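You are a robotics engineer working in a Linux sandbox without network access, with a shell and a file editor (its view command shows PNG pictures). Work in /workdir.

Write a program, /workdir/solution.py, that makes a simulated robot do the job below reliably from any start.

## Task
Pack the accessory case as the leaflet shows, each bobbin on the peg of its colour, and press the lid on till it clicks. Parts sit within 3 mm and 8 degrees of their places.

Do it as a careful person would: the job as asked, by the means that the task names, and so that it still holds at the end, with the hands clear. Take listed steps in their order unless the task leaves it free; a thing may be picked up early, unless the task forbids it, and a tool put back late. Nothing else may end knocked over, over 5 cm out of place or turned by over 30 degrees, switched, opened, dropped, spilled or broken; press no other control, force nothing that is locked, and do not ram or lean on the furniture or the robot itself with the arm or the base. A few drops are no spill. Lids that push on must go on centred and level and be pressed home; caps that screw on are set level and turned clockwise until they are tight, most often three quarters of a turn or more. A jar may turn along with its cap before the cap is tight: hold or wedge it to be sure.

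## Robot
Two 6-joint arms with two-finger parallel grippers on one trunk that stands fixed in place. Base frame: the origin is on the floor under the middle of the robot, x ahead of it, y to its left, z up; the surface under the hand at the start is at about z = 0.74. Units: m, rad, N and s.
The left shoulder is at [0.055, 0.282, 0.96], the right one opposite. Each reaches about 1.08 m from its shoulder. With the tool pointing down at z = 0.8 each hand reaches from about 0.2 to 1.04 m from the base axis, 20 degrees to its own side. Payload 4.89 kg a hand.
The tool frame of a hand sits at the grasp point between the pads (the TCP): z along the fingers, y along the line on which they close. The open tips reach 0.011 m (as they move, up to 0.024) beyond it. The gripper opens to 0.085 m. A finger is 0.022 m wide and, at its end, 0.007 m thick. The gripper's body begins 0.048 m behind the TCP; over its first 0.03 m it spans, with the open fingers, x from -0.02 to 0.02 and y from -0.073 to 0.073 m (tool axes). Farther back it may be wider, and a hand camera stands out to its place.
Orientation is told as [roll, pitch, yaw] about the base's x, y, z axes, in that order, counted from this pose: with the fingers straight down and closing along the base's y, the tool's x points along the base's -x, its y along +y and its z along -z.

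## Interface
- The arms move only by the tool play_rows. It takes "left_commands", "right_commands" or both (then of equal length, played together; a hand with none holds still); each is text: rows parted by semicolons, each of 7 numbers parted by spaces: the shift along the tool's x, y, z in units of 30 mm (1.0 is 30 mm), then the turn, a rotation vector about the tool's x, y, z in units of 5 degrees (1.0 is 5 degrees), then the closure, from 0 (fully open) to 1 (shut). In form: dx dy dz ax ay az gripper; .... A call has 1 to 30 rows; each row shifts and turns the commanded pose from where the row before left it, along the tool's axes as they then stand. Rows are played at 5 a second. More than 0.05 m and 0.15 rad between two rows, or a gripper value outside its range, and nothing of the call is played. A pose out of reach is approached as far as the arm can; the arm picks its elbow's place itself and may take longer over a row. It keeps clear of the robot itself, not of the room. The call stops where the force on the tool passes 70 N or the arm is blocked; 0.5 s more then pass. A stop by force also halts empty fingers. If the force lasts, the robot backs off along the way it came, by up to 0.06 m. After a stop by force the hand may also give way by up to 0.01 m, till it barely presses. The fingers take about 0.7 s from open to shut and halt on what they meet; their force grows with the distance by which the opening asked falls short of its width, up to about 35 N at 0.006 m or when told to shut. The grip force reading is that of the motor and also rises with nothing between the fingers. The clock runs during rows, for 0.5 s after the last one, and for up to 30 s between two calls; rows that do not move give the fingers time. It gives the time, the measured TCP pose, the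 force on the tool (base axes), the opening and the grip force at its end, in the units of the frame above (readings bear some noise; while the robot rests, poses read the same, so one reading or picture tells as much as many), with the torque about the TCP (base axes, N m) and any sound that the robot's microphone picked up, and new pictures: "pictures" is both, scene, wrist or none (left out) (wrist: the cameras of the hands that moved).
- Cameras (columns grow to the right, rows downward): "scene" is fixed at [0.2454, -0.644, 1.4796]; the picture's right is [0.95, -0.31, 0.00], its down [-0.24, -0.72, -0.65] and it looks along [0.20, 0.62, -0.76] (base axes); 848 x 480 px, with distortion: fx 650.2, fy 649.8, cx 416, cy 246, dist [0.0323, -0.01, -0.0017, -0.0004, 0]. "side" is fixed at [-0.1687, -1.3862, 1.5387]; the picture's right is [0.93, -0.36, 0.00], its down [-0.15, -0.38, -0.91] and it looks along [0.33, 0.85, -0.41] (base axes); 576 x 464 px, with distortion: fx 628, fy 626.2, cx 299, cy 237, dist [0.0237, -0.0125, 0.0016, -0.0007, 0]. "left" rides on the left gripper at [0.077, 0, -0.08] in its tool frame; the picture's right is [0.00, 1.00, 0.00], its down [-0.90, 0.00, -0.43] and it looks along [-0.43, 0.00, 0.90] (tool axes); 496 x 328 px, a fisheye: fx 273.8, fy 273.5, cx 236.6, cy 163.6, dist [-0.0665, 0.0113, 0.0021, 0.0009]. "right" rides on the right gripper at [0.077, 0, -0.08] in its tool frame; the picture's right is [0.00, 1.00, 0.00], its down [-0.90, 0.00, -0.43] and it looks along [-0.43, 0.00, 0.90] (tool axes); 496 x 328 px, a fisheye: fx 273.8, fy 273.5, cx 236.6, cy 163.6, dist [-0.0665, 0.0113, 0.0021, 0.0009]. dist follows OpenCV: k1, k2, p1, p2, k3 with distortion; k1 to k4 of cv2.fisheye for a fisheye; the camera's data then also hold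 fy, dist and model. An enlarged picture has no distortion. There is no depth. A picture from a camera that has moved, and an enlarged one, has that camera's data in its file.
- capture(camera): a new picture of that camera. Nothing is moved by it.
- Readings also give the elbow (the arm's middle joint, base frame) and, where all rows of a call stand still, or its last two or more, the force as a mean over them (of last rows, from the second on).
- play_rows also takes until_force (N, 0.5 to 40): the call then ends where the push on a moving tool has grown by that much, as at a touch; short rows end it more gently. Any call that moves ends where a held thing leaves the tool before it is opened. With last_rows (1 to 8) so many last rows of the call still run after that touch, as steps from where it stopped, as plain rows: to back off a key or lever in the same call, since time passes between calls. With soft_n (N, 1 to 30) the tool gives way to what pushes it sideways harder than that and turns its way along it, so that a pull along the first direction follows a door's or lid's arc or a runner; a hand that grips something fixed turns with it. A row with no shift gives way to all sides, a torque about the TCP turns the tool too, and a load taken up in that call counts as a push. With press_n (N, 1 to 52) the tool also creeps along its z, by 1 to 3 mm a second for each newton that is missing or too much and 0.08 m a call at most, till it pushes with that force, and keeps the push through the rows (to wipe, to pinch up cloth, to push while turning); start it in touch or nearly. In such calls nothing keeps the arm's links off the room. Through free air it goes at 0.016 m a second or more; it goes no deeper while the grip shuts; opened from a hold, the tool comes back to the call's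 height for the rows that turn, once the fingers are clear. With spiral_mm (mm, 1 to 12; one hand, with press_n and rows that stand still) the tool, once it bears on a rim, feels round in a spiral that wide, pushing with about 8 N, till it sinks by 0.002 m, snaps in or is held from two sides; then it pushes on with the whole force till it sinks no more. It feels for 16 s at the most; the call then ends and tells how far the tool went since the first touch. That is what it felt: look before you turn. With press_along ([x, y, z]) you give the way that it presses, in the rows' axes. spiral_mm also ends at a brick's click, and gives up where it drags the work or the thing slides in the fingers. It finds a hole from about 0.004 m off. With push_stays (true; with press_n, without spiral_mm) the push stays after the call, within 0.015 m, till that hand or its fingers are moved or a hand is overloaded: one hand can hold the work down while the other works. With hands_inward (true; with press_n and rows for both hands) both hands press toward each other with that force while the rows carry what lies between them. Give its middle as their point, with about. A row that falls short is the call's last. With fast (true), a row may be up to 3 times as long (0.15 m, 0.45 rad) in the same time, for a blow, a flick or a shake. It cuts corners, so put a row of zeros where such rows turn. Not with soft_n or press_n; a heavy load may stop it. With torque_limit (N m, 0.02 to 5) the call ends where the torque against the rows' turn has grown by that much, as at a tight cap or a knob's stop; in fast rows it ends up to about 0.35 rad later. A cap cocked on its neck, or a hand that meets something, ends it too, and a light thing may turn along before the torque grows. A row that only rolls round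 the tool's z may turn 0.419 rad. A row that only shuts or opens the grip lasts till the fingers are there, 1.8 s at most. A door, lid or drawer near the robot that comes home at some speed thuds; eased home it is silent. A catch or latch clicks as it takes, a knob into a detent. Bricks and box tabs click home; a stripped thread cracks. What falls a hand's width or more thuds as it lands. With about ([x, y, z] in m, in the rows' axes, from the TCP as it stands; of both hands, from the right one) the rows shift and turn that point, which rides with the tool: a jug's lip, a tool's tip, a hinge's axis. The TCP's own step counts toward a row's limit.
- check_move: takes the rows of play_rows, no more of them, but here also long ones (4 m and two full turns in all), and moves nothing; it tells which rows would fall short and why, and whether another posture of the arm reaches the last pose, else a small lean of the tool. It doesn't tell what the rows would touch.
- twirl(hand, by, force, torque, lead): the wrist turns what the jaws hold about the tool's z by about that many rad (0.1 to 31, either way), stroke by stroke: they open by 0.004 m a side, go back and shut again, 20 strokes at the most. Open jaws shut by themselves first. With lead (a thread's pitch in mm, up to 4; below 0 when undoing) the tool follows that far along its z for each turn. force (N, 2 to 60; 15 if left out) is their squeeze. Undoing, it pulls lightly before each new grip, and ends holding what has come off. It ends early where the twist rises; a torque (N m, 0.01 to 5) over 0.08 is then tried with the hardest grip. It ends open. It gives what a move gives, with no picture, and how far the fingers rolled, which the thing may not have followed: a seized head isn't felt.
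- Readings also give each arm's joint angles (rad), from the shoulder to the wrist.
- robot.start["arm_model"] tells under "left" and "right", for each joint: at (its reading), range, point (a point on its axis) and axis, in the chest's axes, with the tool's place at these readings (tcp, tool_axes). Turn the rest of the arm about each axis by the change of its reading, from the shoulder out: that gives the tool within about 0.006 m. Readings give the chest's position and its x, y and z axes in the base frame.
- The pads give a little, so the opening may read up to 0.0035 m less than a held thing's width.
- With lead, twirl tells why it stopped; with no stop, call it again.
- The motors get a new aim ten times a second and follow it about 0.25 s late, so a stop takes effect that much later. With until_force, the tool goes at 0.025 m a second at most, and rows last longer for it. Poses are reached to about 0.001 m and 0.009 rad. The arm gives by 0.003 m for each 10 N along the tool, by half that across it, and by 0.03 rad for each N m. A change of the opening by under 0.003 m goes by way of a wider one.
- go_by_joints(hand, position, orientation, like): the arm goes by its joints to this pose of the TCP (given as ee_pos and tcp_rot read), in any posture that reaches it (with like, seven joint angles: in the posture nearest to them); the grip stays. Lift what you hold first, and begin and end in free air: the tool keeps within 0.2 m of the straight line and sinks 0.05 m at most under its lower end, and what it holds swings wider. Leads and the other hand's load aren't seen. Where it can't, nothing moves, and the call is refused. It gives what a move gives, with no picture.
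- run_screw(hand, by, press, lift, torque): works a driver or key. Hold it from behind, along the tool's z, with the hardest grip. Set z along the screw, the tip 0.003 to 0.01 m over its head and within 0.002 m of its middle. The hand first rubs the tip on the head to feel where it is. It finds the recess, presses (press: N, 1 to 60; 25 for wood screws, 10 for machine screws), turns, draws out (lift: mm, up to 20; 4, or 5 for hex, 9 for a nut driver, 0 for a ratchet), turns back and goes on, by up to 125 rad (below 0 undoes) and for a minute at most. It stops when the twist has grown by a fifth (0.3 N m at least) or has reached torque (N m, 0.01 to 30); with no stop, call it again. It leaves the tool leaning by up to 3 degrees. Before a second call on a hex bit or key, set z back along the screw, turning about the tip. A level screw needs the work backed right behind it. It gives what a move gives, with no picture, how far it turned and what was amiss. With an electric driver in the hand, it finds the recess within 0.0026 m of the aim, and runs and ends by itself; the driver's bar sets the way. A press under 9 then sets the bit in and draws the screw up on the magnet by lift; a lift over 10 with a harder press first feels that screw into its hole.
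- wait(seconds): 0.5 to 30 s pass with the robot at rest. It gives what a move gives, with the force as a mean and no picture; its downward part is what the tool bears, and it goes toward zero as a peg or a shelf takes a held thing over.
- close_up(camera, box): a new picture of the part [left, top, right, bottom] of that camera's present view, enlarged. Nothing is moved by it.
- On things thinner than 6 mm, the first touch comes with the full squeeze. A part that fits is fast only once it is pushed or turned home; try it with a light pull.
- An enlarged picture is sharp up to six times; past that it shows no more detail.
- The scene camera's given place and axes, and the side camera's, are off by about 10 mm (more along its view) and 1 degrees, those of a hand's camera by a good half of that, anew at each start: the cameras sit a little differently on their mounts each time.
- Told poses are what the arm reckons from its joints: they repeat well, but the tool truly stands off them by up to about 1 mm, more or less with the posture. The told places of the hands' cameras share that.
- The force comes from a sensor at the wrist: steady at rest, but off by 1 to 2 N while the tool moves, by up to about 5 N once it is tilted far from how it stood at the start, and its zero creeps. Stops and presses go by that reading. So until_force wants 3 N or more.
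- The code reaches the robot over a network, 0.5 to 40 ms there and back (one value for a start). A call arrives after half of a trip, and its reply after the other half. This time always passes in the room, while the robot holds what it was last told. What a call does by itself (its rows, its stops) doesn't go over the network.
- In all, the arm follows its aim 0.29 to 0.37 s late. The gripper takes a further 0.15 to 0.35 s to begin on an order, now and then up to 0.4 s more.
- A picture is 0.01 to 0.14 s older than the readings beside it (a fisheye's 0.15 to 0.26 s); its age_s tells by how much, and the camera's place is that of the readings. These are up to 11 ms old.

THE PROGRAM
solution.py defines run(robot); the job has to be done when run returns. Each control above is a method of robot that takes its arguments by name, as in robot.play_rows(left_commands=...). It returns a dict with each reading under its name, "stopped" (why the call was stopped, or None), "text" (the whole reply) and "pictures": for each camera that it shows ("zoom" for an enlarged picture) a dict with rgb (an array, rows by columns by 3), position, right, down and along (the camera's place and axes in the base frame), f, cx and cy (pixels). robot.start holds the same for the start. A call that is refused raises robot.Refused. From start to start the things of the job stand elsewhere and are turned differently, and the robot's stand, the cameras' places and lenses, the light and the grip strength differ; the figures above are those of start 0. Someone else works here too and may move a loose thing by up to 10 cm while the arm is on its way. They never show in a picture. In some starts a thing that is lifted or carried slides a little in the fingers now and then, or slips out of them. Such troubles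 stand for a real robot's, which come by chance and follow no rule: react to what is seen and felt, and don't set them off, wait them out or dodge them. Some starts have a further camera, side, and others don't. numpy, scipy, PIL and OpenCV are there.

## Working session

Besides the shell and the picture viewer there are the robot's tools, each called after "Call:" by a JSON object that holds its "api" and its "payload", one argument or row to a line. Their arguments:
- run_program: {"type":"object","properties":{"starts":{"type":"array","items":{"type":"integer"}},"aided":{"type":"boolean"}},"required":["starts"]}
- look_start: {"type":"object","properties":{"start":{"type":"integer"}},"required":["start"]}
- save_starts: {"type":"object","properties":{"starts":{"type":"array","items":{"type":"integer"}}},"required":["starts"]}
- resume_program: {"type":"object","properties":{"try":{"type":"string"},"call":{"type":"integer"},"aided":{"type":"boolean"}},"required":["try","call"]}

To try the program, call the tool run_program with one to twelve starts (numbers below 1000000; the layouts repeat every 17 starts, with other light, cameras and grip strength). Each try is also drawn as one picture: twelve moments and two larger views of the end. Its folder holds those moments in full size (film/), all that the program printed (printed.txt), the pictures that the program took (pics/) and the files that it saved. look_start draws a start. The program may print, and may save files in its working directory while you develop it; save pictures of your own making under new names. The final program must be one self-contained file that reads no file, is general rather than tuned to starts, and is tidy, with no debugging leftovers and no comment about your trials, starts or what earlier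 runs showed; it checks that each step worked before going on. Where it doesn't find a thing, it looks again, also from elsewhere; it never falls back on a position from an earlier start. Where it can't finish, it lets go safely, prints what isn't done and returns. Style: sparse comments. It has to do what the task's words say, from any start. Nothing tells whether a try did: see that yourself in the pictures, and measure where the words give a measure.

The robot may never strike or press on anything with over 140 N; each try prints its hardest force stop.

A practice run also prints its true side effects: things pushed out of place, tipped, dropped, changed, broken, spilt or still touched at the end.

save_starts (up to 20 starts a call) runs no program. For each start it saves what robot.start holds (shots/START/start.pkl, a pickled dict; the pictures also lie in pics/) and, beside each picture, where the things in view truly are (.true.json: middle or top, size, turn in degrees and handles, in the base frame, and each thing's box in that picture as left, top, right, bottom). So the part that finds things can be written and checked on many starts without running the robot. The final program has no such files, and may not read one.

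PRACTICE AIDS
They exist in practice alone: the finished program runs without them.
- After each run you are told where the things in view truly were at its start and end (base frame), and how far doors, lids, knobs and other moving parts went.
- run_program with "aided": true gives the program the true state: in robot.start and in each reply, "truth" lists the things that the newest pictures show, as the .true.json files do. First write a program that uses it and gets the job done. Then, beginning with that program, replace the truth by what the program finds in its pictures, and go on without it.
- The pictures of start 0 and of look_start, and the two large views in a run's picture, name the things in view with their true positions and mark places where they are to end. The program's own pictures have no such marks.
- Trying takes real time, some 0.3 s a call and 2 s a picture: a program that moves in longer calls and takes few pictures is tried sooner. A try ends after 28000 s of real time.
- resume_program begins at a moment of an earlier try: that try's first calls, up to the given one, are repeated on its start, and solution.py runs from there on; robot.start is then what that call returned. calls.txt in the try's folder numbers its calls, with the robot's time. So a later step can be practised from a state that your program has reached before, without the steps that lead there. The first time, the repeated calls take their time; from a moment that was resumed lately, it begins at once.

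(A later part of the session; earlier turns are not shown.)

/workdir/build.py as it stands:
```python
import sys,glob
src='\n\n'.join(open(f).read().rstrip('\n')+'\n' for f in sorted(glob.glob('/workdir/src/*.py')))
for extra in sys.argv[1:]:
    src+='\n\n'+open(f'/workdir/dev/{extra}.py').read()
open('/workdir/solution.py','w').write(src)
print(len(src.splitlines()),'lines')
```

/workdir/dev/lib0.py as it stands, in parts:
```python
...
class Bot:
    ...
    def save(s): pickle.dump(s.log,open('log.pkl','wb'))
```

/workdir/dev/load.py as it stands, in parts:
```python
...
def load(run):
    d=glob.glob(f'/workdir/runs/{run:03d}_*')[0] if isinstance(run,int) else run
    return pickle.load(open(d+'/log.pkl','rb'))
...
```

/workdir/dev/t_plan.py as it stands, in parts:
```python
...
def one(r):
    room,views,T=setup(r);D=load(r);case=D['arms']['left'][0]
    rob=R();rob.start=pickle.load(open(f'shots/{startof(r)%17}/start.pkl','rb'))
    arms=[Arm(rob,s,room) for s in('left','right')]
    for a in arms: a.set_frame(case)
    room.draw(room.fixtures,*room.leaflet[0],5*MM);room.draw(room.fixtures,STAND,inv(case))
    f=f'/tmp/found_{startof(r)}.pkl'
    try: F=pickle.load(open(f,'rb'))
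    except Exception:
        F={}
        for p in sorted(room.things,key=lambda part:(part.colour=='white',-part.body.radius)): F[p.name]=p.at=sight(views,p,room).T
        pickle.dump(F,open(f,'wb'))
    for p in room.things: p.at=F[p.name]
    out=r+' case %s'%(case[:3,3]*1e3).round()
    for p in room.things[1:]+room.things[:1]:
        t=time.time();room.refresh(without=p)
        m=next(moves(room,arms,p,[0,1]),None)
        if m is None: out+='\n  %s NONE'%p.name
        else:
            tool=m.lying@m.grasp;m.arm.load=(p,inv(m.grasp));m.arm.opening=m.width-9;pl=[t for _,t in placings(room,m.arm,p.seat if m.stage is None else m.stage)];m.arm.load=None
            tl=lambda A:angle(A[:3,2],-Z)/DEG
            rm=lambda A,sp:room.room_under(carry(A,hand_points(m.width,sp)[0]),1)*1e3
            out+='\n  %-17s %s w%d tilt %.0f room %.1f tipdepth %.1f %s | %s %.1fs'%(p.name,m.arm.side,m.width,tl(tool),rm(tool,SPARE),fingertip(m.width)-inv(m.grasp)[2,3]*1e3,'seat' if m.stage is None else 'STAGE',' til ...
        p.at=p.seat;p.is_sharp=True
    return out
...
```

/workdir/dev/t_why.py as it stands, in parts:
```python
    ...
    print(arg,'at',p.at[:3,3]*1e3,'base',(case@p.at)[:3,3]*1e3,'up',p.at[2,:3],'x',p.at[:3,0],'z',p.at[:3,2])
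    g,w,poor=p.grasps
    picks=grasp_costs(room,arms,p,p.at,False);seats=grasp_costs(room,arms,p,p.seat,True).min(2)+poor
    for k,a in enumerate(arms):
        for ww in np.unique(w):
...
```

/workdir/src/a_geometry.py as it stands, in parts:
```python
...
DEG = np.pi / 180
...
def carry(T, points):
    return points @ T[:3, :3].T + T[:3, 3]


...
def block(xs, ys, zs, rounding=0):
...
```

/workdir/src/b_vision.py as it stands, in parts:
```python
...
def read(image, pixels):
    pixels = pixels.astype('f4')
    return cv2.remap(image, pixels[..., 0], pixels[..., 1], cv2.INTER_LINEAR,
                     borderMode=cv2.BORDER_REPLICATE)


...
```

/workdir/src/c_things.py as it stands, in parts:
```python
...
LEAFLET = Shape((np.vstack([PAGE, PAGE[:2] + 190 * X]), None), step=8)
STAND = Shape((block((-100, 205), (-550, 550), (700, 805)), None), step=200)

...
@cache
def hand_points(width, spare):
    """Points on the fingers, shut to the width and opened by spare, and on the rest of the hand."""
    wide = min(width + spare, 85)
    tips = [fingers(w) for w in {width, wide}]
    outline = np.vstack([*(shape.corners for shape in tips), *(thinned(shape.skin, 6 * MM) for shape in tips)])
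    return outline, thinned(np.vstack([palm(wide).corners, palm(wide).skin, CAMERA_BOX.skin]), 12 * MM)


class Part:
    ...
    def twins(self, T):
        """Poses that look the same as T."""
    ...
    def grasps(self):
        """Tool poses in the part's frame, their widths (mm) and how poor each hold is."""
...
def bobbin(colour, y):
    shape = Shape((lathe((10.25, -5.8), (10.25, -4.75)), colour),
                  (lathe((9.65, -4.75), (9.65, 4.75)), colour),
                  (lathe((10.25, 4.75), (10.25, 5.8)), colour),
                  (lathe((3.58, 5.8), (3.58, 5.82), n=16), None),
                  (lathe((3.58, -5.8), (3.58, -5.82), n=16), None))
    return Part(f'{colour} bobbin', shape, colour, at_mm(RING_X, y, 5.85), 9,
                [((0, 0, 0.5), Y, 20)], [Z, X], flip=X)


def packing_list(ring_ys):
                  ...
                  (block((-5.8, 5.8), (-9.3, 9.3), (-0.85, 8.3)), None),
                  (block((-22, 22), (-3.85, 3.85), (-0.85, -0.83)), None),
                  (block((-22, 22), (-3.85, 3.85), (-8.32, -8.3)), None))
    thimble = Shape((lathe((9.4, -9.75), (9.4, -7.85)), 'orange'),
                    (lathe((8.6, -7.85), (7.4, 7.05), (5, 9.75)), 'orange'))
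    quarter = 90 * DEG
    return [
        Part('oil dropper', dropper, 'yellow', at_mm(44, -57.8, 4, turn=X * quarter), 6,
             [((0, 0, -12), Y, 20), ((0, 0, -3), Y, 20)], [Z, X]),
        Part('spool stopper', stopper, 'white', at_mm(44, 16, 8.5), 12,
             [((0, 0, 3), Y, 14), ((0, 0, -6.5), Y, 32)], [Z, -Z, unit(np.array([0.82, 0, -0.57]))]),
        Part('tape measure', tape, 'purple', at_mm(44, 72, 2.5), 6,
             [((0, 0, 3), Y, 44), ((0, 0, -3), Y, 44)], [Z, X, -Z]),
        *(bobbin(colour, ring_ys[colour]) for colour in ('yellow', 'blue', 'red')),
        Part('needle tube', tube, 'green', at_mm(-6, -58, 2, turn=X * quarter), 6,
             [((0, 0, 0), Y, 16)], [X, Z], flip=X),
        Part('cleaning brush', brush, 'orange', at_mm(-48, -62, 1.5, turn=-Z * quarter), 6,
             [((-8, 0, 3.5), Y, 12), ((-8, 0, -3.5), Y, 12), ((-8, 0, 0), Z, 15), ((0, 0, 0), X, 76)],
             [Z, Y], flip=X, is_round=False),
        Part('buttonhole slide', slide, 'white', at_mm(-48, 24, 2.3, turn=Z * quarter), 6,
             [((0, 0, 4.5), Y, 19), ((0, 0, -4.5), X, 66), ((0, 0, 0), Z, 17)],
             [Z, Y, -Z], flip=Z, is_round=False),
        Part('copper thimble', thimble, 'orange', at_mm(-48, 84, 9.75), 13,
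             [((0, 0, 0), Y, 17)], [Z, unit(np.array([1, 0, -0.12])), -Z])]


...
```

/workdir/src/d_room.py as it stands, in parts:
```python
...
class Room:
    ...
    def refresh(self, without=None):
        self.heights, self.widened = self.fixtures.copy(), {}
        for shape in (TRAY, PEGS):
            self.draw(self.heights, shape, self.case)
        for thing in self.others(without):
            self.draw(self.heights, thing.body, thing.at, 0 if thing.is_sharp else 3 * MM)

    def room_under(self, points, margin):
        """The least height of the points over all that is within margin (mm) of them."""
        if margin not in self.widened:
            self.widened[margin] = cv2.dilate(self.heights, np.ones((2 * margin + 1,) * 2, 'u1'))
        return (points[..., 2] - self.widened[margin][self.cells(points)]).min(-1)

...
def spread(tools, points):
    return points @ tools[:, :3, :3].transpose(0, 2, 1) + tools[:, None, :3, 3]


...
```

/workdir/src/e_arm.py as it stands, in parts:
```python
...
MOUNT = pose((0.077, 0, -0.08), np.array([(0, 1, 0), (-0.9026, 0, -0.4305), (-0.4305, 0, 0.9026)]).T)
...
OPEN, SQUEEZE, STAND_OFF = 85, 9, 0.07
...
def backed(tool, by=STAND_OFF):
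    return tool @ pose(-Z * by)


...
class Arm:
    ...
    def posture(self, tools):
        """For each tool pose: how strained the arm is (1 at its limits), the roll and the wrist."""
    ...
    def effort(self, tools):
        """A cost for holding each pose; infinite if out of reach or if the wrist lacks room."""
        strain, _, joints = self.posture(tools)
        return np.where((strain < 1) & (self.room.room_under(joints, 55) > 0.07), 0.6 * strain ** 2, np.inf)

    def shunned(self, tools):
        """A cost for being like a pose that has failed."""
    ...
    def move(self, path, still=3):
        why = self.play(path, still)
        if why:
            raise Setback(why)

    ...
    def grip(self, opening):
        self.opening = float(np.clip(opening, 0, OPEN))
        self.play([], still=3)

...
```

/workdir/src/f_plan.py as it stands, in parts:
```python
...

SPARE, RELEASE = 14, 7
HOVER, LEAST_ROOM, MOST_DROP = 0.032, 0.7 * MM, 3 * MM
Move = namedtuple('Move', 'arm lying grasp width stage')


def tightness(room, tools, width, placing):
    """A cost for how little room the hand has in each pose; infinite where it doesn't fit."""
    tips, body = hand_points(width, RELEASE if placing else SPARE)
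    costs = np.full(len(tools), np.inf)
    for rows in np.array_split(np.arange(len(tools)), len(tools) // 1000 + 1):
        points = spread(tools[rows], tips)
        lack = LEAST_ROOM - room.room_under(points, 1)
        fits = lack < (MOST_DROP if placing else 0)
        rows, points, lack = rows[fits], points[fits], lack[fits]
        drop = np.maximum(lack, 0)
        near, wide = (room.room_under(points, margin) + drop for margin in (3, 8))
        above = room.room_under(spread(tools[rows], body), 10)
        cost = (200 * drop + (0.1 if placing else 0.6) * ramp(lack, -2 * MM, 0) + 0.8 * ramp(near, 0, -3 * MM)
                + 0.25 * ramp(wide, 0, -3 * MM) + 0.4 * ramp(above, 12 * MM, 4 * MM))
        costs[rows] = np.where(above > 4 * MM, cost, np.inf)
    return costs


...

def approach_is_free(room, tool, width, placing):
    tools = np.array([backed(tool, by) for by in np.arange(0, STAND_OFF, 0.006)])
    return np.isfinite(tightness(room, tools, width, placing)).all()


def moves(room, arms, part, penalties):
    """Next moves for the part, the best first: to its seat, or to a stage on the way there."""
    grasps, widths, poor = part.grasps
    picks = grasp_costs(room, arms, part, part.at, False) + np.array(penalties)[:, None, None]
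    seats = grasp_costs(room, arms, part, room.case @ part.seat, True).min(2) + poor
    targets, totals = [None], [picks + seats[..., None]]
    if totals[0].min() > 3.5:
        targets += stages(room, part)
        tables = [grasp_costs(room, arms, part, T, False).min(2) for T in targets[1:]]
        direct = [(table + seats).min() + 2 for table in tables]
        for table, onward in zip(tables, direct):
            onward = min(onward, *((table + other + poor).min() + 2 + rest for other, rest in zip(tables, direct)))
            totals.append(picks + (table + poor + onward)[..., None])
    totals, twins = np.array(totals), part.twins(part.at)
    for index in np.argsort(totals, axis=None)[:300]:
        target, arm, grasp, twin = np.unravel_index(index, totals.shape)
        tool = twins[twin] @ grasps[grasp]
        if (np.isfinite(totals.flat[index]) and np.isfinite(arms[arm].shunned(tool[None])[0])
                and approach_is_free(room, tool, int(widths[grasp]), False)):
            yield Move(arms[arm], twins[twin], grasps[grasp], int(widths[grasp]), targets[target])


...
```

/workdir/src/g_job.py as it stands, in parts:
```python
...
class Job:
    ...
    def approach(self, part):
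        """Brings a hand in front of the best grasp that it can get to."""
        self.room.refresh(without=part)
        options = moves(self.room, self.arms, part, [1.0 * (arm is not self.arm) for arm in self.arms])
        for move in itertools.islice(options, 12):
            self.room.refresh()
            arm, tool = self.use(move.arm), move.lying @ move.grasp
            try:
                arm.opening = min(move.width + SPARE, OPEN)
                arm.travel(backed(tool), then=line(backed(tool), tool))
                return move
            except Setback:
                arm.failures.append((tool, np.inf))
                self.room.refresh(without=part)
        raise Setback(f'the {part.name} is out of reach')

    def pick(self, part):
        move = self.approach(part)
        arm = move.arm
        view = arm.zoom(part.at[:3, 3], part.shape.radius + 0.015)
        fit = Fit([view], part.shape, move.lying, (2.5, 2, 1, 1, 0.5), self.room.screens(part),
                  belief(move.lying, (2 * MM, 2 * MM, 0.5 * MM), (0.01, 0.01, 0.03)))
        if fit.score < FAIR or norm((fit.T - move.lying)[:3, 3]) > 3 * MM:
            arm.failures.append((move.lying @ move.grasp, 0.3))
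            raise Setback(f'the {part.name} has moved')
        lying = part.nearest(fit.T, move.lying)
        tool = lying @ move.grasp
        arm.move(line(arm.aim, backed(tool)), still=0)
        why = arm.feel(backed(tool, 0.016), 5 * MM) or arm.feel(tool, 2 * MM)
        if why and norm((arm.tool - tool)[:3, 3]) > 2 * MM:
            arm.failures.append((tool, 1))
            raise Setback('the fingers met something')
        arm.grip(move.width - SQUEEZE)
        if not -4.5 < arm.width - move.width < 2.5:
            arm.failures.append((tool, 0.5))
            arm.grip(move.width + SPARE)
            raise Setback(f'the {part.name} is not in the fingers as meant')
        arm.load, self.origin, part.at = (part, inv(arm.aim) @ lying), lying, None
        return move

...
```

```bash
cd /workdir && cp -r src /tmp/src_v3 && python - <<'E'
import re
def sub(f,a,b,n=1):
    s=open(f).read(); assert s.count(a)>=1,(f,a); open(f,'w').write(s.replace(a,b) if n==0 else s.replace(a,b,n))
f='src/f_plan.py'
sub(f,"SPARE, RELEASE = 14, 7\n","SPARE = 7\n")
sub(f,"'arm lying grasp width stage'","'arm lying grasp width opening stage'")
sub(f,"def tightness(room, tools, width, placing):","def tightness(room, tools, width, placing, spare=SPARE):")
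sub(f,"hand_points(width, RELEASE if placing else SPARE)","hand_points(width, spare)")
sub(f,"for margin in (3, 8))","for margin in (3, 10))")
sub(f,"def approach_is_free(room, tool, width, placing):","def approach_is_free(room, tool, width, placing, spare=SPARE):")
sub(f,"tightness(room, tools, width, placing)).all()","tightness(room, tools, width, placing, spare)).all()")
sub(f,"""        tool = twins[twin] @ grasps[grasp]
        if (np.isfinite(totals.flat[index]) and np.isfinite(arms[arm].shunned(tool[None])[0])
                and approach_is_free(room, tool, int(widths[grasp]), False)):
            yield Move(arms[arm], twins[twin], grasps[grasp], int(widths[grasp]), targets[target])
""","""        tool, width = twins[twin] @ grasps[grasp], int(widths[grasp])
        if (np.isfinite(totals.flat[index]) and np.isfinite(arms[arm].shunned(tool[None])[0])
                and approach_is_free(room, tool, width, False)):
            spare = next((s for s in (14, 10) if approach_is_free(room, tool, width, False, s + 4)), SPARE)
            yield Move(arms[arm], twins[twin], grasps[grasp], width, min(width + spare, OPEN), targets[target])
""")
f='src/g_job.py'
sub(f,"arm.opening = min(move.width + SPARE, OPEN)","arm.opening = move.opening")
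sub(f,"arm.grip(move.width + SPARE)","arm.grip(move.opening)")
sub(f,"RELEASE","SPARE",0)
f='src/c_things.py'
sub(f,"[((0, 0, 0.5), Y, 20)], [Z, X], flip=X)","[((0, 0, 0.5), Y, 20), ((0, 0, 0), Z, 12)], [Z, X], flip=X)")
sub(f,"[((0, 0, -12), Y, 20), ((0, 0, -3), Y, 20)]","[((0, 0, -12), Y, 20), ((0, 0, -3), Y, 20), ((0, 0, 0), Z, 71)]")
sub(f,"[((0, 0, 3), Y, 14), ((0, 0, -6.5), Y, 32)]","[((0, 0, 3), Y, 14), ((0, 0, -6.5), Y, 32), ((0, 0, 0), Z, 17)]")
sub(f,"[((0, 0, 3), Y, 44), ((0, 0, -3), Y, 44)]","[((0, 0, 3), Y, 44), ((0, 0, -3), Y, 44), ((0, 0, 0), Z, 17)]")
sub(f,"[((0, 0, 0), Y, 16)], [X, Z], flip=X)","[((0, 0, 0), Y, 16), ((0, 0, 0), Z, 58)], [X, Z], flip=X)")
sub(f,"[((-8, 0, 3.5), Y, 12), ((-8, 0, -3.5), Y, 12), ((-8, 0, 0), Z, 15), ((0, 0, 0), X, 76)],",
 "[*(((x, 0, z), Y, 12) for x in (-8, -24) for z in (3.5, -3.5)),\n              *(((x, y, 0), Z, 15) for x in (-8, -24) for y in (3.5, -3.5)), ((0, 0, 0), X, 76)],")
sub(f,"((0, 0, -4.5), X, 66)","((0, 0, -3), X, 66)")
sub(f,"[((0, 0, 0), Y, 17)], [Z, unit","[((0, 0, 0), Y, 17), ((0, 0, 0), Z, 20)], [Z, unit")
sub('dev/t_plan.py',"rm(tool,SPARE)","rm(tool,m.opening-m.width)")
sub('dev/t_plan.py',"RELEASE","SPARE")
sub('dev/t_plan.py',"%s w%d tilt","%s w%d/%d tilt")
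sub('dev/t_plan.py',"m.arm.side,m.width,","m.arm.side,m.width,m.opening,")
E
export OMP_NUM_THREADS=1; timeout 500 python dev/t_why.py 19:slide 32:brush 17:brush 19:thimble 33:thimble | grep -v 'inf (0) seat inf'
```

```text
19:slide at [-211.627   54.417  -20.33 ] base [409.535 110.727 745.499] up [ 0.004 -0.     1.   ] x [0.086 0.996 0.004] z [-0.001 -0.004  1.   ]
   left 19 pick inf (0) seat 0.77 (110) both inf = inf + inf
   left 66 pick 0.61 (14) seat inf (0) both inf = inf + inf
   right 19 pick inf (0) seat 0.77 (106) both inf = inf + inf
   right 66 pick 0.61 (14) seat inf (0) both inf = inf + inf
   spots [array([-92., 207.]), array([ -5., 181.]), array([-136.,  -85.])] 48
32:brush at [118.02  -15.859 -22.361] base [788.426 -11.467 745.659] up [-0.004  1.    -0.004] x [-0.149 -0.989 -0.004] z [-0.989  0.149 -0.004]
   left 12 pick inf (0) seat 0.57 (254) both inf = inf + inf
   left 76 pick inf (0) seat 1.48 (28) both inf = inf + inf
   right 12 pick inf (0) seat 0.57 (264) both inf = inf + inf
   right 76 pick inf (0) seat 1.66 (28) both inf = inf + inf
   spots [array([-18., 190.]), array([-134., -119.]), array([-79., 257.])] 48
17:brush at [-210.596  193.633  -14.598] base [259.084 197.714 754.235] up [0.153 0.229 0.961] x [ 0.488 -0.859  0.153] z [-0.275  0.015  0.961]
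   left 12 pick inf (0) seat 0.57 (272) both inf = inf + inf
   left 76 pick 0.60 (12) seat 1.48 (28) both inf = inf + inf
   right 12 pick inf (0) seat 0.57 (272) both inf = inf + inf
   right 76 pick 0.24 (16) seat 1.48 (28) both inf = inf + inf
   spots [array([-92., 207.]), array([ -5., 181.]), array([  42., -174.])] 48
19:thimble at [152.465   6.449 -20.083] base [773.557  62.229 745.548] up [ 0.976 -0.169 -0.137] x [-0.121  0.181  0.976] z [-0.987  0.079 -0.137]
   left 17 pick 0.26 (16) seat 1.39 (150) both inf = inf + inf
   right 17 pick 0.31 (16) seat 1.39 (150) both inf = inf + inf
   spots [array([-92., 207.]), array([ -5., 181.]), array([-136.,  -85.])] 30
33:thimble at [ 25.736 355.661 -19.914] base [645.225 260.789 748.447] up [ 0.988 -0.003 -0.152] x [-0.023 -0.151  0.988] z [-0.133 -0.979 -0.152]
   left 17 pick 0.01 (148) seat 1.39 (150) both inf = inf + inf
   left 20 pick 0.09 (30) seat inf (0) both inf = inf + inf
   right 17 pick 0.11 (64) seat 1.39 (150) both inf = inf + inf
   right 20 pick 0.23 (44) seat inf (0) both inf = 0.45 + inf
   spots [array([-92., 207.]), array([ -5., 181.]), array([-132., -128.])] 30
```

```bash
cd /workdir && cat > dev/t_why2.py <<'E'
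exec(open('/workdir/dev/t_why.py').read().replace("    g,w,poor=p.grasps\n","    g,w,poor=p.grasps\n    break\n"))
def brk(tools,ws,label):
    tilt=np.arccos(np.clip(-tools[:,2,2],-1,1))/DEG
    for ww in np.unique(ws):
        m=(ws==ww)&(tilt<68)
        if not m.any(): continue
        tips,body=hand_points(int(ww),SPARE);t=tools[m]
        a=room.room_under(spread(t,tips),1)*1e3;b=room.room_under(spread(t,body),10)*1e3
        e=np.array([arm.effort(t)+arm.effort(backed(t)) for arm in arms]);st=np.array([arm.posture(t)[0] for arm in arms])
        for tl in np.unique((tilt[m]/7.5).round()):
            k=(tilt[m]/7.5).round()==tl
            ok=k&(a>0.7)
            print(label,'w',ww,'tilt %.0f'%(tl*7.5),'n',k.sum(),'tips %.1f'%a[k].max(),'body(of tips ok) %.1f'%b[ok].max(initial=-99),'both',(ok&(b>4)).sum(),'effort',[np.isfinite(x[ok&(b>4)]).sum() for x in e],'strain',st[:,k].min(1))
T=p.twins(p.at)[None]@g[:,None];brk(T.reshape(-1,4,4),w.repeat(T.shape[1]),'pick')
if 'thimble' in name:
    T=p.twins(p.seat)[None]@g[:,None];brk(T.reshape(-1,4,4),w.repeat(T.shape[1]),'seat')
print('leaflet',room.leaflet[0][1][:3,3]*1e3)
E
export OMP_NUM_THREADS=1; for a in 32:brush 17:brush 33:thimble; do timeout 200 python dev/t_why2.py $a | sed 's/np.int64//g'; done
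```

```text
32:brush at [118.02  -15.859 -22.361] base [788.426 -11.467 745.659] up [-0.004  1.    -0.004] x [-0.149 -0.989 -0.004] z [-0.989  0.149 -0.004]
pick w 15 tilt 0 n 192 tips -6.6 body(of tips ok) -99.0 both 0 effort [(0), (0)] strain [0.256 0.254]
pick w 15 tilt 15 n 384 tips -6.8 body(of tips ok) -99.0 both 0 effort [(0), (0)] strain [0.04 0.  ]
pick w 15 tilt 30 n 384 tips -7.3 body(of tips ok) -99.0 both 0 effort [(0), (0)] strain [0. 0.]
pick w 15 tilt 45 n 384 tips -7.5 body(of tips ok) -99.0 both 0 effort [(0), (0)] strain [0. 0.]
pick w 15 tilt 60 n 384 tips -8.1 body(of tips ok) -99.0 both 0 effort [(0), (0)] strain [0.467 0.291]
pick w 76 tilt 0 n 48 tips -6.6 body(of tips ok) -99.0 both 0 effort [(0), (0)] strain [0.307 0.191]
pick w 76 tilt 15 n 96 tips -0.8 body(of tips ok) -99.0 both 0 effort [(0), (0)] strain [0. 0.]
pick w 76 tilt 30 n 96 tips -4.1 body(of tips ok) -99.0 both 0 effort [(0), (0)] strain [0. 0.]
pick w 76 tilt 45 n 96 tips -3.0 body(of tips ok) -99.0 both 0 effort [(0), (0)] strain [0. 0.]
pick w 76 tilt 60 n 96 tips -0.8 body(of tips ok) -99.0 both 0 effort [(0), (0)] strain [0. 0.]
leaflet [181.336  48.028 -27.973]
17:brush at [-210.596  193.633  -14.598] base [259.084 197.714 754.235] up [0.153 0.229 0.961] x [ 0.488 -0.859  0.153] z [-0.275  0.015  0.961]
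pick w 12 tilt 15 n 384 tips 9.0 body(of tips ok) -18.0 both 0 effort [(0), (0)] strain [1.04 0.  ]
pick w 12 tilt 22 n 192 tips 8.7 body(of tips ok) -15.6 both 0 effort [(0), (0)] strain [0.279 0.   ]
pick w 12 tilt 30 n 192 tips 8.6 body(of tips ok) -27.4 both 0 effort [(0), (0)] strain [2.532 0.   ]
pick w 12 tilt 38 n 384 tips 8.3 body(of tips ok) -14.8 both 0 effort [(0), (0)] strain [0. 0.]
pick w 12 tilt 52 n 384 tips 8.0 body(of tips ok) -9.4 both 0 effort [(0), (0)] strain [0. 0.]
pick w 12 tilt 68 n 192 tips 7.6 body(of tips ok) -13.9 both 0 effort [(0), (0)] strain [0.    0.661]
pick w 76 tilt 8 n 48 tips 3.2 body(of tips ok) -20.1 both 0 effort [(0), (0)] strain [1.67 0.  ]
pick w 76 tilt 15 n 96 tips 3.1 body(of tips ok) 36.9 both 4 effort [(0), (4)] strain [1.326 0.   ]
pick w 76 tilt 30 n 96 tips 2.7 body(of tips ok) 29.4 both 8 effort [(8), (8)] strain [0.855 0.   ]
pick w 76 tilt 45 n 96 tips 2.3 body(of tips ok) 13.5 both 4 effort [(4), (4)] strain [0.322 0.   ]
pick w 76 tilt 60 n 96 tips 1.9 body(of tips ok) -3.7 both 0 effort [(0), (0)] strain [0. 0.]
leaflet [144.974  27.391 -27.975]
33:thimble at [ 25.736 355.661 -19.914] base [645.225 260.789 748.447] up [ 0.988 -0.003 -0.152] x [-0.023 -0.151  0.988] z [-0.133 -0.979 -0.152]
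pick w 17 tilt 8 n 96 tips 5.0 body(of tips ok) 45.8 both 68 effort [(68), (32)] strain [0.    0.506]
pick w 17 tilt 22 n 96 tips 4.7 body(of tips ok) 40.4 both 40 effort [(40), (20)] strain [0. 0.]
pick w 17 tilt 38 n 96 tips 4.3 body(of tips ok) 32.7 both 28 effort [(28), (12)] strain [0. 0.]
pick w 17 tilt 52 n 96 tips 4.0 body(of tips ok) 23.3 both 12 effort [(12), (0)] strain [0. 0.]
pick w 17 tilt 68 n 46 tips 3.6 body(of tips ok) 2.3 both 0 effort [(0), (0)] strain [0.081 3.459]
pick w 20 tilt 8 n 48 tips 2.4 body(of tips ok) 27.5 both 24 effort [(12), (24)] strain [0.    0.522]
pick w 20 tilt 15 n 96 tips 2.3 body(of tips ok) 23.1 both 24 effort [(12), (12)] strain [0.    0.195]
pick w 20 tilt 30 n 96 tips 1.8 body(of tips ok) 16.4 both 8 effort [(4), (4)] strain [0. 0.]
pick w 20 tilt 45 n 96 tips 1.5 body(of tips ok) 7.7 both 6 effort [(2), (4)] strain [0. 0.]
pick w 20 tilt 60 n 96 tips 0.9 body(of tips ok) -2.2 both 0 effort [(0), (0)] strain [0.    0.115]
seat w 17 tilt 0 n 576 tips 6.7 body(of tips ok) 37.4 both 528 effort [(504), (504)] strain [0. 0.]
seat w 17 tilt 15 n 1152 tips 6.6 body(of tips ok) 38.8 both 848 effort [(812), (794)] strain [0. 0.]
seat w 17 tilt 30 n 1152 tips 6.1 body(of tips ok) 39.3 both 528 effort [(496), (496)] strain [0. 0.]
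seat w 17 tilt 45 n 1152 tips 5.9 body(of tips ok) 37.2 both 398 effort [(344), (332)] strain [0. 0.]
seat w 17 tilt 60 n 1152 tips 5.4 body(of tips ok) 31.1 both 148 effort [(88), (64)] strain [0. 0.]
leaflet [153.868  92.554 -27.971]
```

```bash
cd /workdir && export OMP_NUM_THREADS=1; python - <<'E'
s=open('dev/t_plan.py').read()
s=s.replace("""' tilt %.0f room %.1f n%d'%(tl(pl[0]),rm(pl[0],SPARE),len(pl))""","""' tilt %.0f eye %.0f room %.1f n%d'%(tl(pl[0]),(pl[0]@MOUNT)[2,3]*1e3,rm(pl[0],SPARE),len(pl))""")
s=s.replace("""        t=time.time();room.refresh(without=p)
        m=next""","""      for hop in range(4):
        t=time.time();room.refresh(without=p)
        m=next""").replace("        p.at=p.seat;p.is_sharp=True","        if m is None or m.stage is None: break\n        p.at=m.stage;out+=' up %.2f at %s'%(m.stage[2,2],(m.stage[:2,3]*1e3).round())\n      p.at=p.seat;p.is_sharp=True")
s=s.replace("    for p in room.things[1:]+room.things[:1]:\n      for hop","    for p in room.things[1:]+room.things[:1]:\n      for hop")
s=s.replace("tilt %.0f room %.1f tipdepth","tilt %.0f eye %.0f room %.1f tipdepth").replace("tl(tool),rm(","tl(tool),(tool@MOUNT)[2,3]*1e3,rm(")
open('dev/t_plan.py','w').write(s)
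E
timeout 570 python dev/t_plan.py > /tmp/plan.txt; awk '{t=0; for(i=1;i<=NF;i++) if($i=="tilt" && $(i+1)>24) t=1} t||/case \[|STAGE|NONE|NOPLACE/' /tmp/plan.txt | sed 's/  */ /g'
```

```text
runs/007_start17 case [470. 4. 769.]
 oil dropper left w20/34 tilt 60 eye 108 room 8.7 tipdepth 9.0 seat | tilt 30 eye 56 room 0.4 n1 1.0s
 tape measure left w44/58 tilt 30 eye 45 room 6.0 tipdepth 1.9 seat | tilt 30 eye 54 room 0.6 n19 0.8s
 cleaning brush left w76/85 tilt 33 eye 105 room 2.6 tipdepth 3.0 STAGE | tilt 45 eye 116 room 3.6 n1 3.7s up 1.00 at [ -5. 181.]
runs/007_start19 case [621. 56. 766.]
 oil dropper left w20/34 tilt 60 eye 108 room 9.2 tipdepth 9.0 seat | tilt 30 eye 56 room 0.4 n1 1.0s
 buttonhole slide left w66/80 tilt 0 eye 71 room 1.5 tipdepth 6.0 STAGE | tilt 0 eye 85 room 2.3 n2 2.0s up 1.00 at [-92. 207.]
 copper thimble left w17/31 tilt 8 eye 69 room 3.2 tipdepth 3.0 STAGE | tilt 7 eye 84 room 3.9 n1 1.8s up -0.12 at [-92. 207.]
 copper thimble left w17/31 tilt 37 eye 28 room 1.0 tipdepth 3.0 seat | tilt 60 eye 127 room 0.2 n6 1.6s
runs/007_start20 case [471. 5. 768.]
 oil dropper left w20/34 tilt 60 eye 117 room 18.3 tipdepth 4.5 seat | tilt 30 eye 56 room 0.4 n1 0.7s
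runs/007_start23 case [669. 55. 768.]
 oil dropper left w20/34 tilt 60 eye 122 room 10.0 tipdepth 9.0 seat | tilt 30 eye 56 room 0.4 n1 0.7s
runs/007_start24 case [521. -94. 768.]
 oil dropper left w20/34 tilt 60 eye 121 room 9.4 tipdepth 9.0 seat | tilt 30 eye 56 room 0.4 n1 0.7s
runs/007_start25 case [522. 5. 768.]
 oil dropper left w20/34 tilt 60 eye 108 room 8.7 tipdepth 9.0 seat | tilt 30 eye 56 room 0.4 n1 0.7s
runs/007_start26 case [569. 105. 767.]
 oil dropper left w20/34 tilt 60 eye 108 room 8.7 tipdepth 9.0 seat | tilt 30 eye 56 room 0.4 n1 0.7s
 tape measure right w44/58 tilt 25 eye 48 room 7.6 tipdepth 1.5 seat | tilt 0 eye 103 room 1.0 n22 0.7s
runs/007_start27 case [519. 106. 768.]
 oil dropper left w20/34 tilt 60 eye 107 room 8.6 tipdepth 9.0 seat | tilt 30 eye 56 room 0.4 n1 0.6s
 spool stopper left w14/28 tilt 32 eye 116 room 5.9 tipdepth 1.6 seat | tilt 15 eye 88 room 5.3 n22 0.5s
runs/007_start28 case [520. 5. 768.]
 oil dropper left w20/34 tilt 53 eye 14 room 18.5 tipdepth 4.5 seat | tilt 30 eye 133 room 0.4 n1 0.7s
runs/007_start29 case [470. 3. 767.]
 oil dropper left w20/34 tilt 60 eye 130 room 18.2 tipdepth 4.5 seat | tilt 30 eye 56 room 0.4 n1 0.8s
 cleaning brush left w12/26 tilt 15 eye 103 room 5.6 tipdepth 5.5 seat | tilt 30 eye 133 room 0.1 n1 1.2s
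runs/007_start32 case [670. 4. 768.]
 oil dropper right w20/34 tilt 60 eye 121 room 8.8 tipdepth 9.0 seat | tilt 30 eye 56 room 0.4 n1 0.8s
 spool stopper left w14/28 tilt 33 eye 117 room 6.3 tipdepth 1.6 seat | tilt 15 eye 88 room 5.3 n22 0.5s
 tape measure left w44/58 tilt 2 eye 87 room 15.9 tipdepth 1.9 seat | tilt 30 eye 131 room 0.6 n19 0.7s
 cleaning brush NONE
runs/007_start33 case [620. -95. 769.]
 oil dropper right w20/34 tilt 60 eye 117 room 5.2 tipdepth 4.5 seat | tilt 30 eye 56 room 0.4 n1 0.8s
 copper thimble left w17/31 tilt 6 eye 88 room 2.9 tipdepth 4.5 STAGE | tilt 8 eye 103 room 3.0 n1 1.9s up -0.12 at [-92. 207.]
 copper thimble left w17/31 tilt 37 eye 28 room 1.0 tipdepth 3.0 seat | tilt 60 eye 127 room 0.2 n6 1.7s
runs/006_start18 case [570. 56. 768.]
 oil dropper left w20/34 tilt 60 eye 121 room 8.9 tipdepth 9.0 seat | tilt 30 eye 56 room 0.4 n1 0.9s
runs/006_start21 case [519. -94. 768.]
 oil dropper left w20/34 tilt 60 eye 122 room 9.6 tipdepth 9.0 seat | tilt 30 eye 56 room 0.4 n1 0.8s
runs/006_start22 case [671. -45. 769.]
 oil dropper right w20/34 tilt 45 eye 18 room 7.4 tipdepth 5.1 seat | tilt 45 eye 134 room 0.1 n1 0.8s
```

```bash
cd /workdir && export OMP_NUM_THREADS=1; cat > /tmp/q.py <<'E'
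import sys;sys.argv=['','17:brush']
exec(open('/workdir/dev/t_why.py').read().replace("    g,w,poor=p.grasps\n","    g,w,poor=p.grasps\n    break\n"))
T=(p.twins(p.at)[None]@g[:,None]).reshape(-1,4,4);ws=w.repeat(2)
tips,body=hand_points(12,SPARE)
tilt=np.arccos(-T[:,2,2])/DEG
for t in T[(ws==12)&(tilt<25)][::40]:
    P=carry(t,body);r=room.room_under(P[:,None],10);k=r.argmin();print(t[:3,2],t[:3,0],r[k]*1e3,body[k]*1e3,carry(case,P[k])*1e3)
print({q.name:(case@q.at)[:3,3] for q in room.things})
E
python /tmp/q.py
```

```text
17:brush at [-210.596  193.633  -14.598] base [259.084 197.714 754.235] up [0.153 0.229 0.961] x [ 0.488 -0.859  0.153] z [-0.275  0.015  0.961]
[ 0.275 -0.015 -0.961] [ 0.488 -0.859  0.153] -29.284031406652723 [-18.     38.5   -17.826] [204.719 200.928 775.719]
[-0.006  0.416 -0.909] [-0.56   0.752  0.348] -16.608558974216752 [  9.    -38.5   -17.826] [214.171 179.959 788.387]
[ 0.275 -0.015 -0.961] [-0.488  0.859 -0.153] -28.362123668955036 [ 18.    -38.5   -17.826] [207.647 195.772 776.639]
[-0.006  0.416 -0.909] [-0.56   0.752  0.348] -22.29478819107257 [ 18.    -38.5   -17.826] [214.412 182.105 782.701]
[ 0.275 -0.015 -0.961] [-0.488  0.859 -0.153] -30.20593541906012 [ 18.    -38.5   -17.826] [201.791 206.083 774.799]
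[-0.006  0.416 -0.909] [ 0.56  -0.752 -0.348] -16.608558974216756 [ -9.     38.5   -17.826] [214.171 179.959 788.387]
[ 0.139  0.208 -0.968] [ 0.542 -0.834 -0.101] -25.340249143889352 [ -9.     38.5   -17.826] [213.93  184.245 779.656]
[ 0.139  0.208 -0.968] [-0.542  0.834  0.101] -18.008987376756338 [  9.    -38.5   -17.826] [208.754 189.359 786.991]
[ 0.139  0.208 -0.968] [-0.542  0.834  0.101] -21.672102164778718 [  9.    -38.5   -17.826] [207.455 193.099 783.329]
[ 0.275 -0.015 -0.961] [-0.488  0.859 -0.153] -31.742634579737853 [ 18.    -38.5   -17.826] [196.91  214.676 773.266]
[-0.006  0.416 -0.909] [ 0.56  -0.752 -0.348] -23.23799717234437 [ -9.     38.5   -17.826] [213.081 184.683 781.759]
[ 0.275 -0.015 -0.961] [ 0.488 -0.859  0.153] -25.933340299140212 [-18.     38.5   -17.826] [192.061 219.941 779.077]
[-0.006  0.416 -0.909] [ 0.56  -0.752 -0.348] -21.15243996143694 [ -9.     38.5   -17.826] [209.722 189.195 783.847]
[ 0.275 -0.015 -0.961] [ 0.488 -0.859  0.153] -30.820447445267785 [-18.     38.5   -17.826] [199.839 209.52  774.186]
[-0.006  0.416 -0.909] [-0.56   0.752  0.348] -23.237997172344382 [  9.    -38.5   -17.826] [213.081 184.683 781.759]
{'case lid': array([ 0.363, -0.27 ,  0.794]), 'oil dropper': array([ 0.514, -0.054,  0.773]), 'spool stopper': array([0.514, 0.02 , 0.777]), 'tape measure': array([0.514, 0.076, 0.771]), 'yellow bobbin': array([0.464, 0.016, 0.775]), 'blue bobbin': array([0.464, 0.052, 0.775]), 'red bobbin': array([0.464, 0.088, 0.775]), 'needle tube': array([ 0.464, -0.054,  0.771]), 'cleaning brush': array([0.259, 0.198, 0.754]), 'buttonhole slide': array([0.463, 0.361, 0.748]), 'copper thimble': array([ 0.331, -0.1  ,  0.764])}
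```

View /workdir/start0/pics/000_side.png

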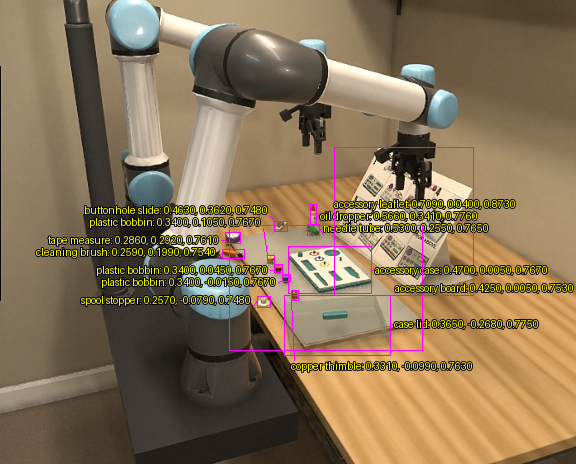

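```bash
cd /workdir && cat > /tmp/q.py <<'E'
import pickle,numpy as np,cv2
from PIL import Image
S=pickle.load(open('shots/0/start.pkl','rb'));ims=[]
for cam in('side','scene'):
    p=S['pictures'][cam];R=np.array([p['right'],p['down'],p['along']]);t=np.array(p['position'])
    K=np.array([[p['f'],0,p['cx']],[0,p['fy'],p['cy']],[0,0,1]])
    im=cv2.resize(np.clip(p['rgb']*1.6,0,255).astype('u1'),None,fx=2,fy=2)
    for (x,y,z),c in(((.205,.55,.805),(255,0,0)),((.16,.43,.78),(0,255,0))):
        P=np.vstack([np.linspace((x,-y,z),(x,y,z),80),np.linspace((x,-y,z),(-.1,-y,z),30)])
        q=cv2.projectPoints(((P-t)@R.T),np.zeros(3),np.zeros(3),K,np.array(p['dist']))[0][:,0]
        for u in q: cv2.circle(im,(int(u[0]*2),int(u[1]*2)),1,c,-1)
    ims.append(im[:928,:800])
Image.fromarray(np.hstack(ims)).save('view/a.png')
E
python /tmp/q.py
```

```text
(no output)
```

View /workdir/view/a.png

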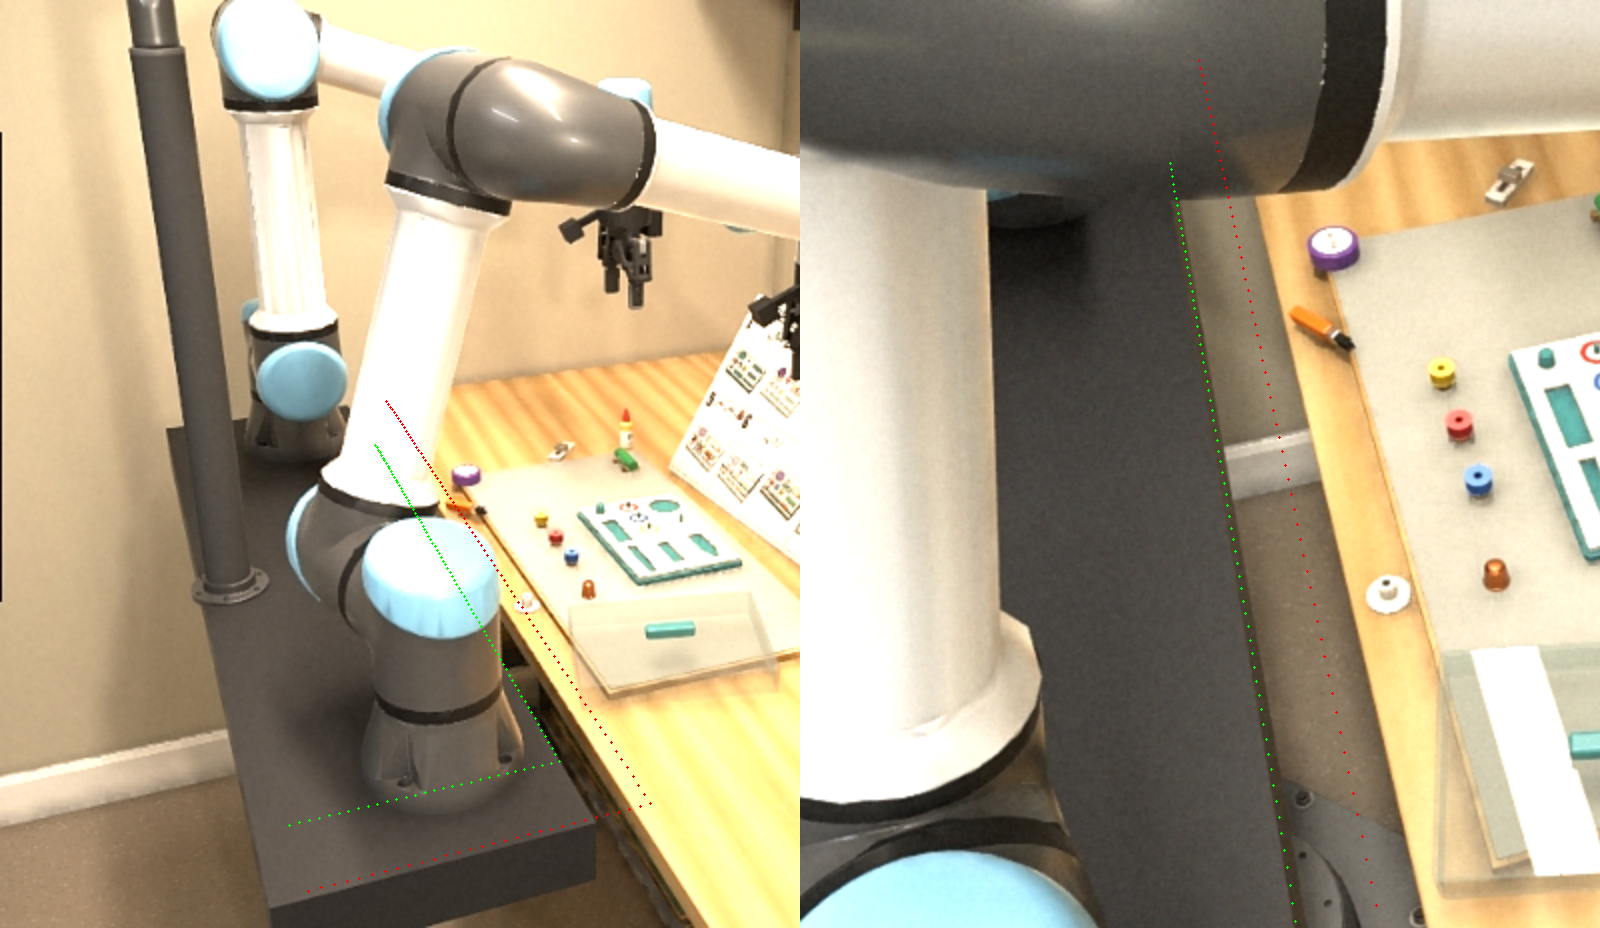

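```bash
cd /workdir && cat > dev/ed.py <<'E'
def sub(f,a,b,n=1):
    f='/workdir/'+f
    s=open(f).read(); assert s.count(a)>=1,(f,a); open(f,'w').write(s.replace(a,b) if n==0 else s.replace(a,b,n))
E
python - <<'E'
exec(open('dev/ed.py').read())
f='src/c_things.py'
sub(f,"block((-100, 205), (-550, 550), (700, 805))","block((-100, 175), (-550, 550), (700, 805))")
sub(f,"""[*(((x, 0, z), Y, 12) for x in (-8, -24) for z in (3.5, -3.5)),
              *(((x, y, 0), Z, 15) for x in (-8, -24) for y in (3.5, -3.5)), ((0, 0, 0), X, 76)],""",
"""[((-8, 0, 3.5), Y, 12), ((-24, 0, 3.5), Y, 12), ((-8, 3, 0), Z, 15), ((-24, 3, 0), Z, 15),
              ((0, 0, 0), X, 76), ((0, 1, 3.5), X, 76)],""")
E
export OMP_NUM_THREADS=1; timeout 570 python dev/t_plan.py 17 32 29 19 > /tmp/plan.txt; grep -E "case \[|brush|slide|tape" /tmp/plan.txt | sed 's/  */ /g'
```

```text
runs/007_start17 case [470. 4. 769.]
 tape measure left w44/58 tilt 30 eye 45 room 6.0 tipdepth 1.9 seat | tilt 30 eye 54 room 0.6 n19 0.9s
 cleaning brush left w12/26 tilt 25 eye 109 room 6.6 tipdepth 4.0 seat | tilt 30 eye 134 room 1.4 n1 1.0s
 buttonhole slide left w19/33 tilt 1 eye 82 room 5.8 tipdepth 1.5 seat | tilt 0 eye 105 room 0.8 n2 0.5s
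runs/007_start19 case [621. 56. 766.]
 tape measure left w44/58 tilt 1 eye 95 room 7.1 tipdepth 1.5 seat | tilt 0 eye 103 room 1.0 n23 1.0s
 cleaning brush left w12/26 tilt 4 eye 95 room 5.3 tipdepth 1.0 seat | tilt 0 eye 105 room 0.5 n1 1.0s
 buttonhole slide left w66/80 tilt 0 eye 71 room 1.5 tipdepth 6.0 STAGE | tilt 0 eye 85 room 2.3 n2 2.3s up 1.00 at [-92. 207.]
 buttonhole slide left w19/33 tilt 0 eye 96 room 6.8 tipdepth 1.5 seat | tilt 0 eye 105 room 0.8 n2 0.2s
runs/007_start29 case [470. 3. 767.]
 tape measure left w44/58 tilt 15 eye 72 room 7.4 tipdepth 0.1 seat | tilt 15 eye 81 room 0.8 n22 0.8s
 cleaning brush left w12/26 tilt 12 eye 85 room 6.4 tipdepth 1.7 seat | tilt 15 eye 123 room 0.3 n1 0.8s
 buttonhole slide left w19/26 tilt 2 eye 80 room 2.5 tipdepth 0.0 seat | tilt 0 eye 106 room 2.3 n2 0.4s
runs/007_start32 case [670. 4. 768.]
 tape measure left w44/58 tilt 2 eye 87 room 15.9 tipdepth 1.9 seat | tilt 30 eye 131 room 0.6 n19 0.8s
 cleaning brush left w76/85 tilt 0 eye 68 room 1.5 tipdepth 4.0 STAGE | tilt 0 eye 81 room 2.0 n1 3.1s up 0.00 at [-79. 257.]
 cleaning brush left w76/85 tilt 60 eye 110 room 2.6 tipdepth -0.5 STAGE | tilt 30 eye 34 room 1.3 n1 2.5s up 1.00 at [-134. -119.]
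 cleaning brush left w12/26 tilt 0 eye 96 room 6.4 tipdepth 1.0 seat | tilt 0 eye 105 room 0.5 n1 0.1s
 buttonhole slide left w19/33 tilt 3 eye 95 room 5.2 tipdepth 1.5 seat | tilt 0 eye 105 room 0.8 n2 0.4s
```

```bash
cd /workdir && python build.py log && python -c "import solution"
```

```text
1780 lines
```

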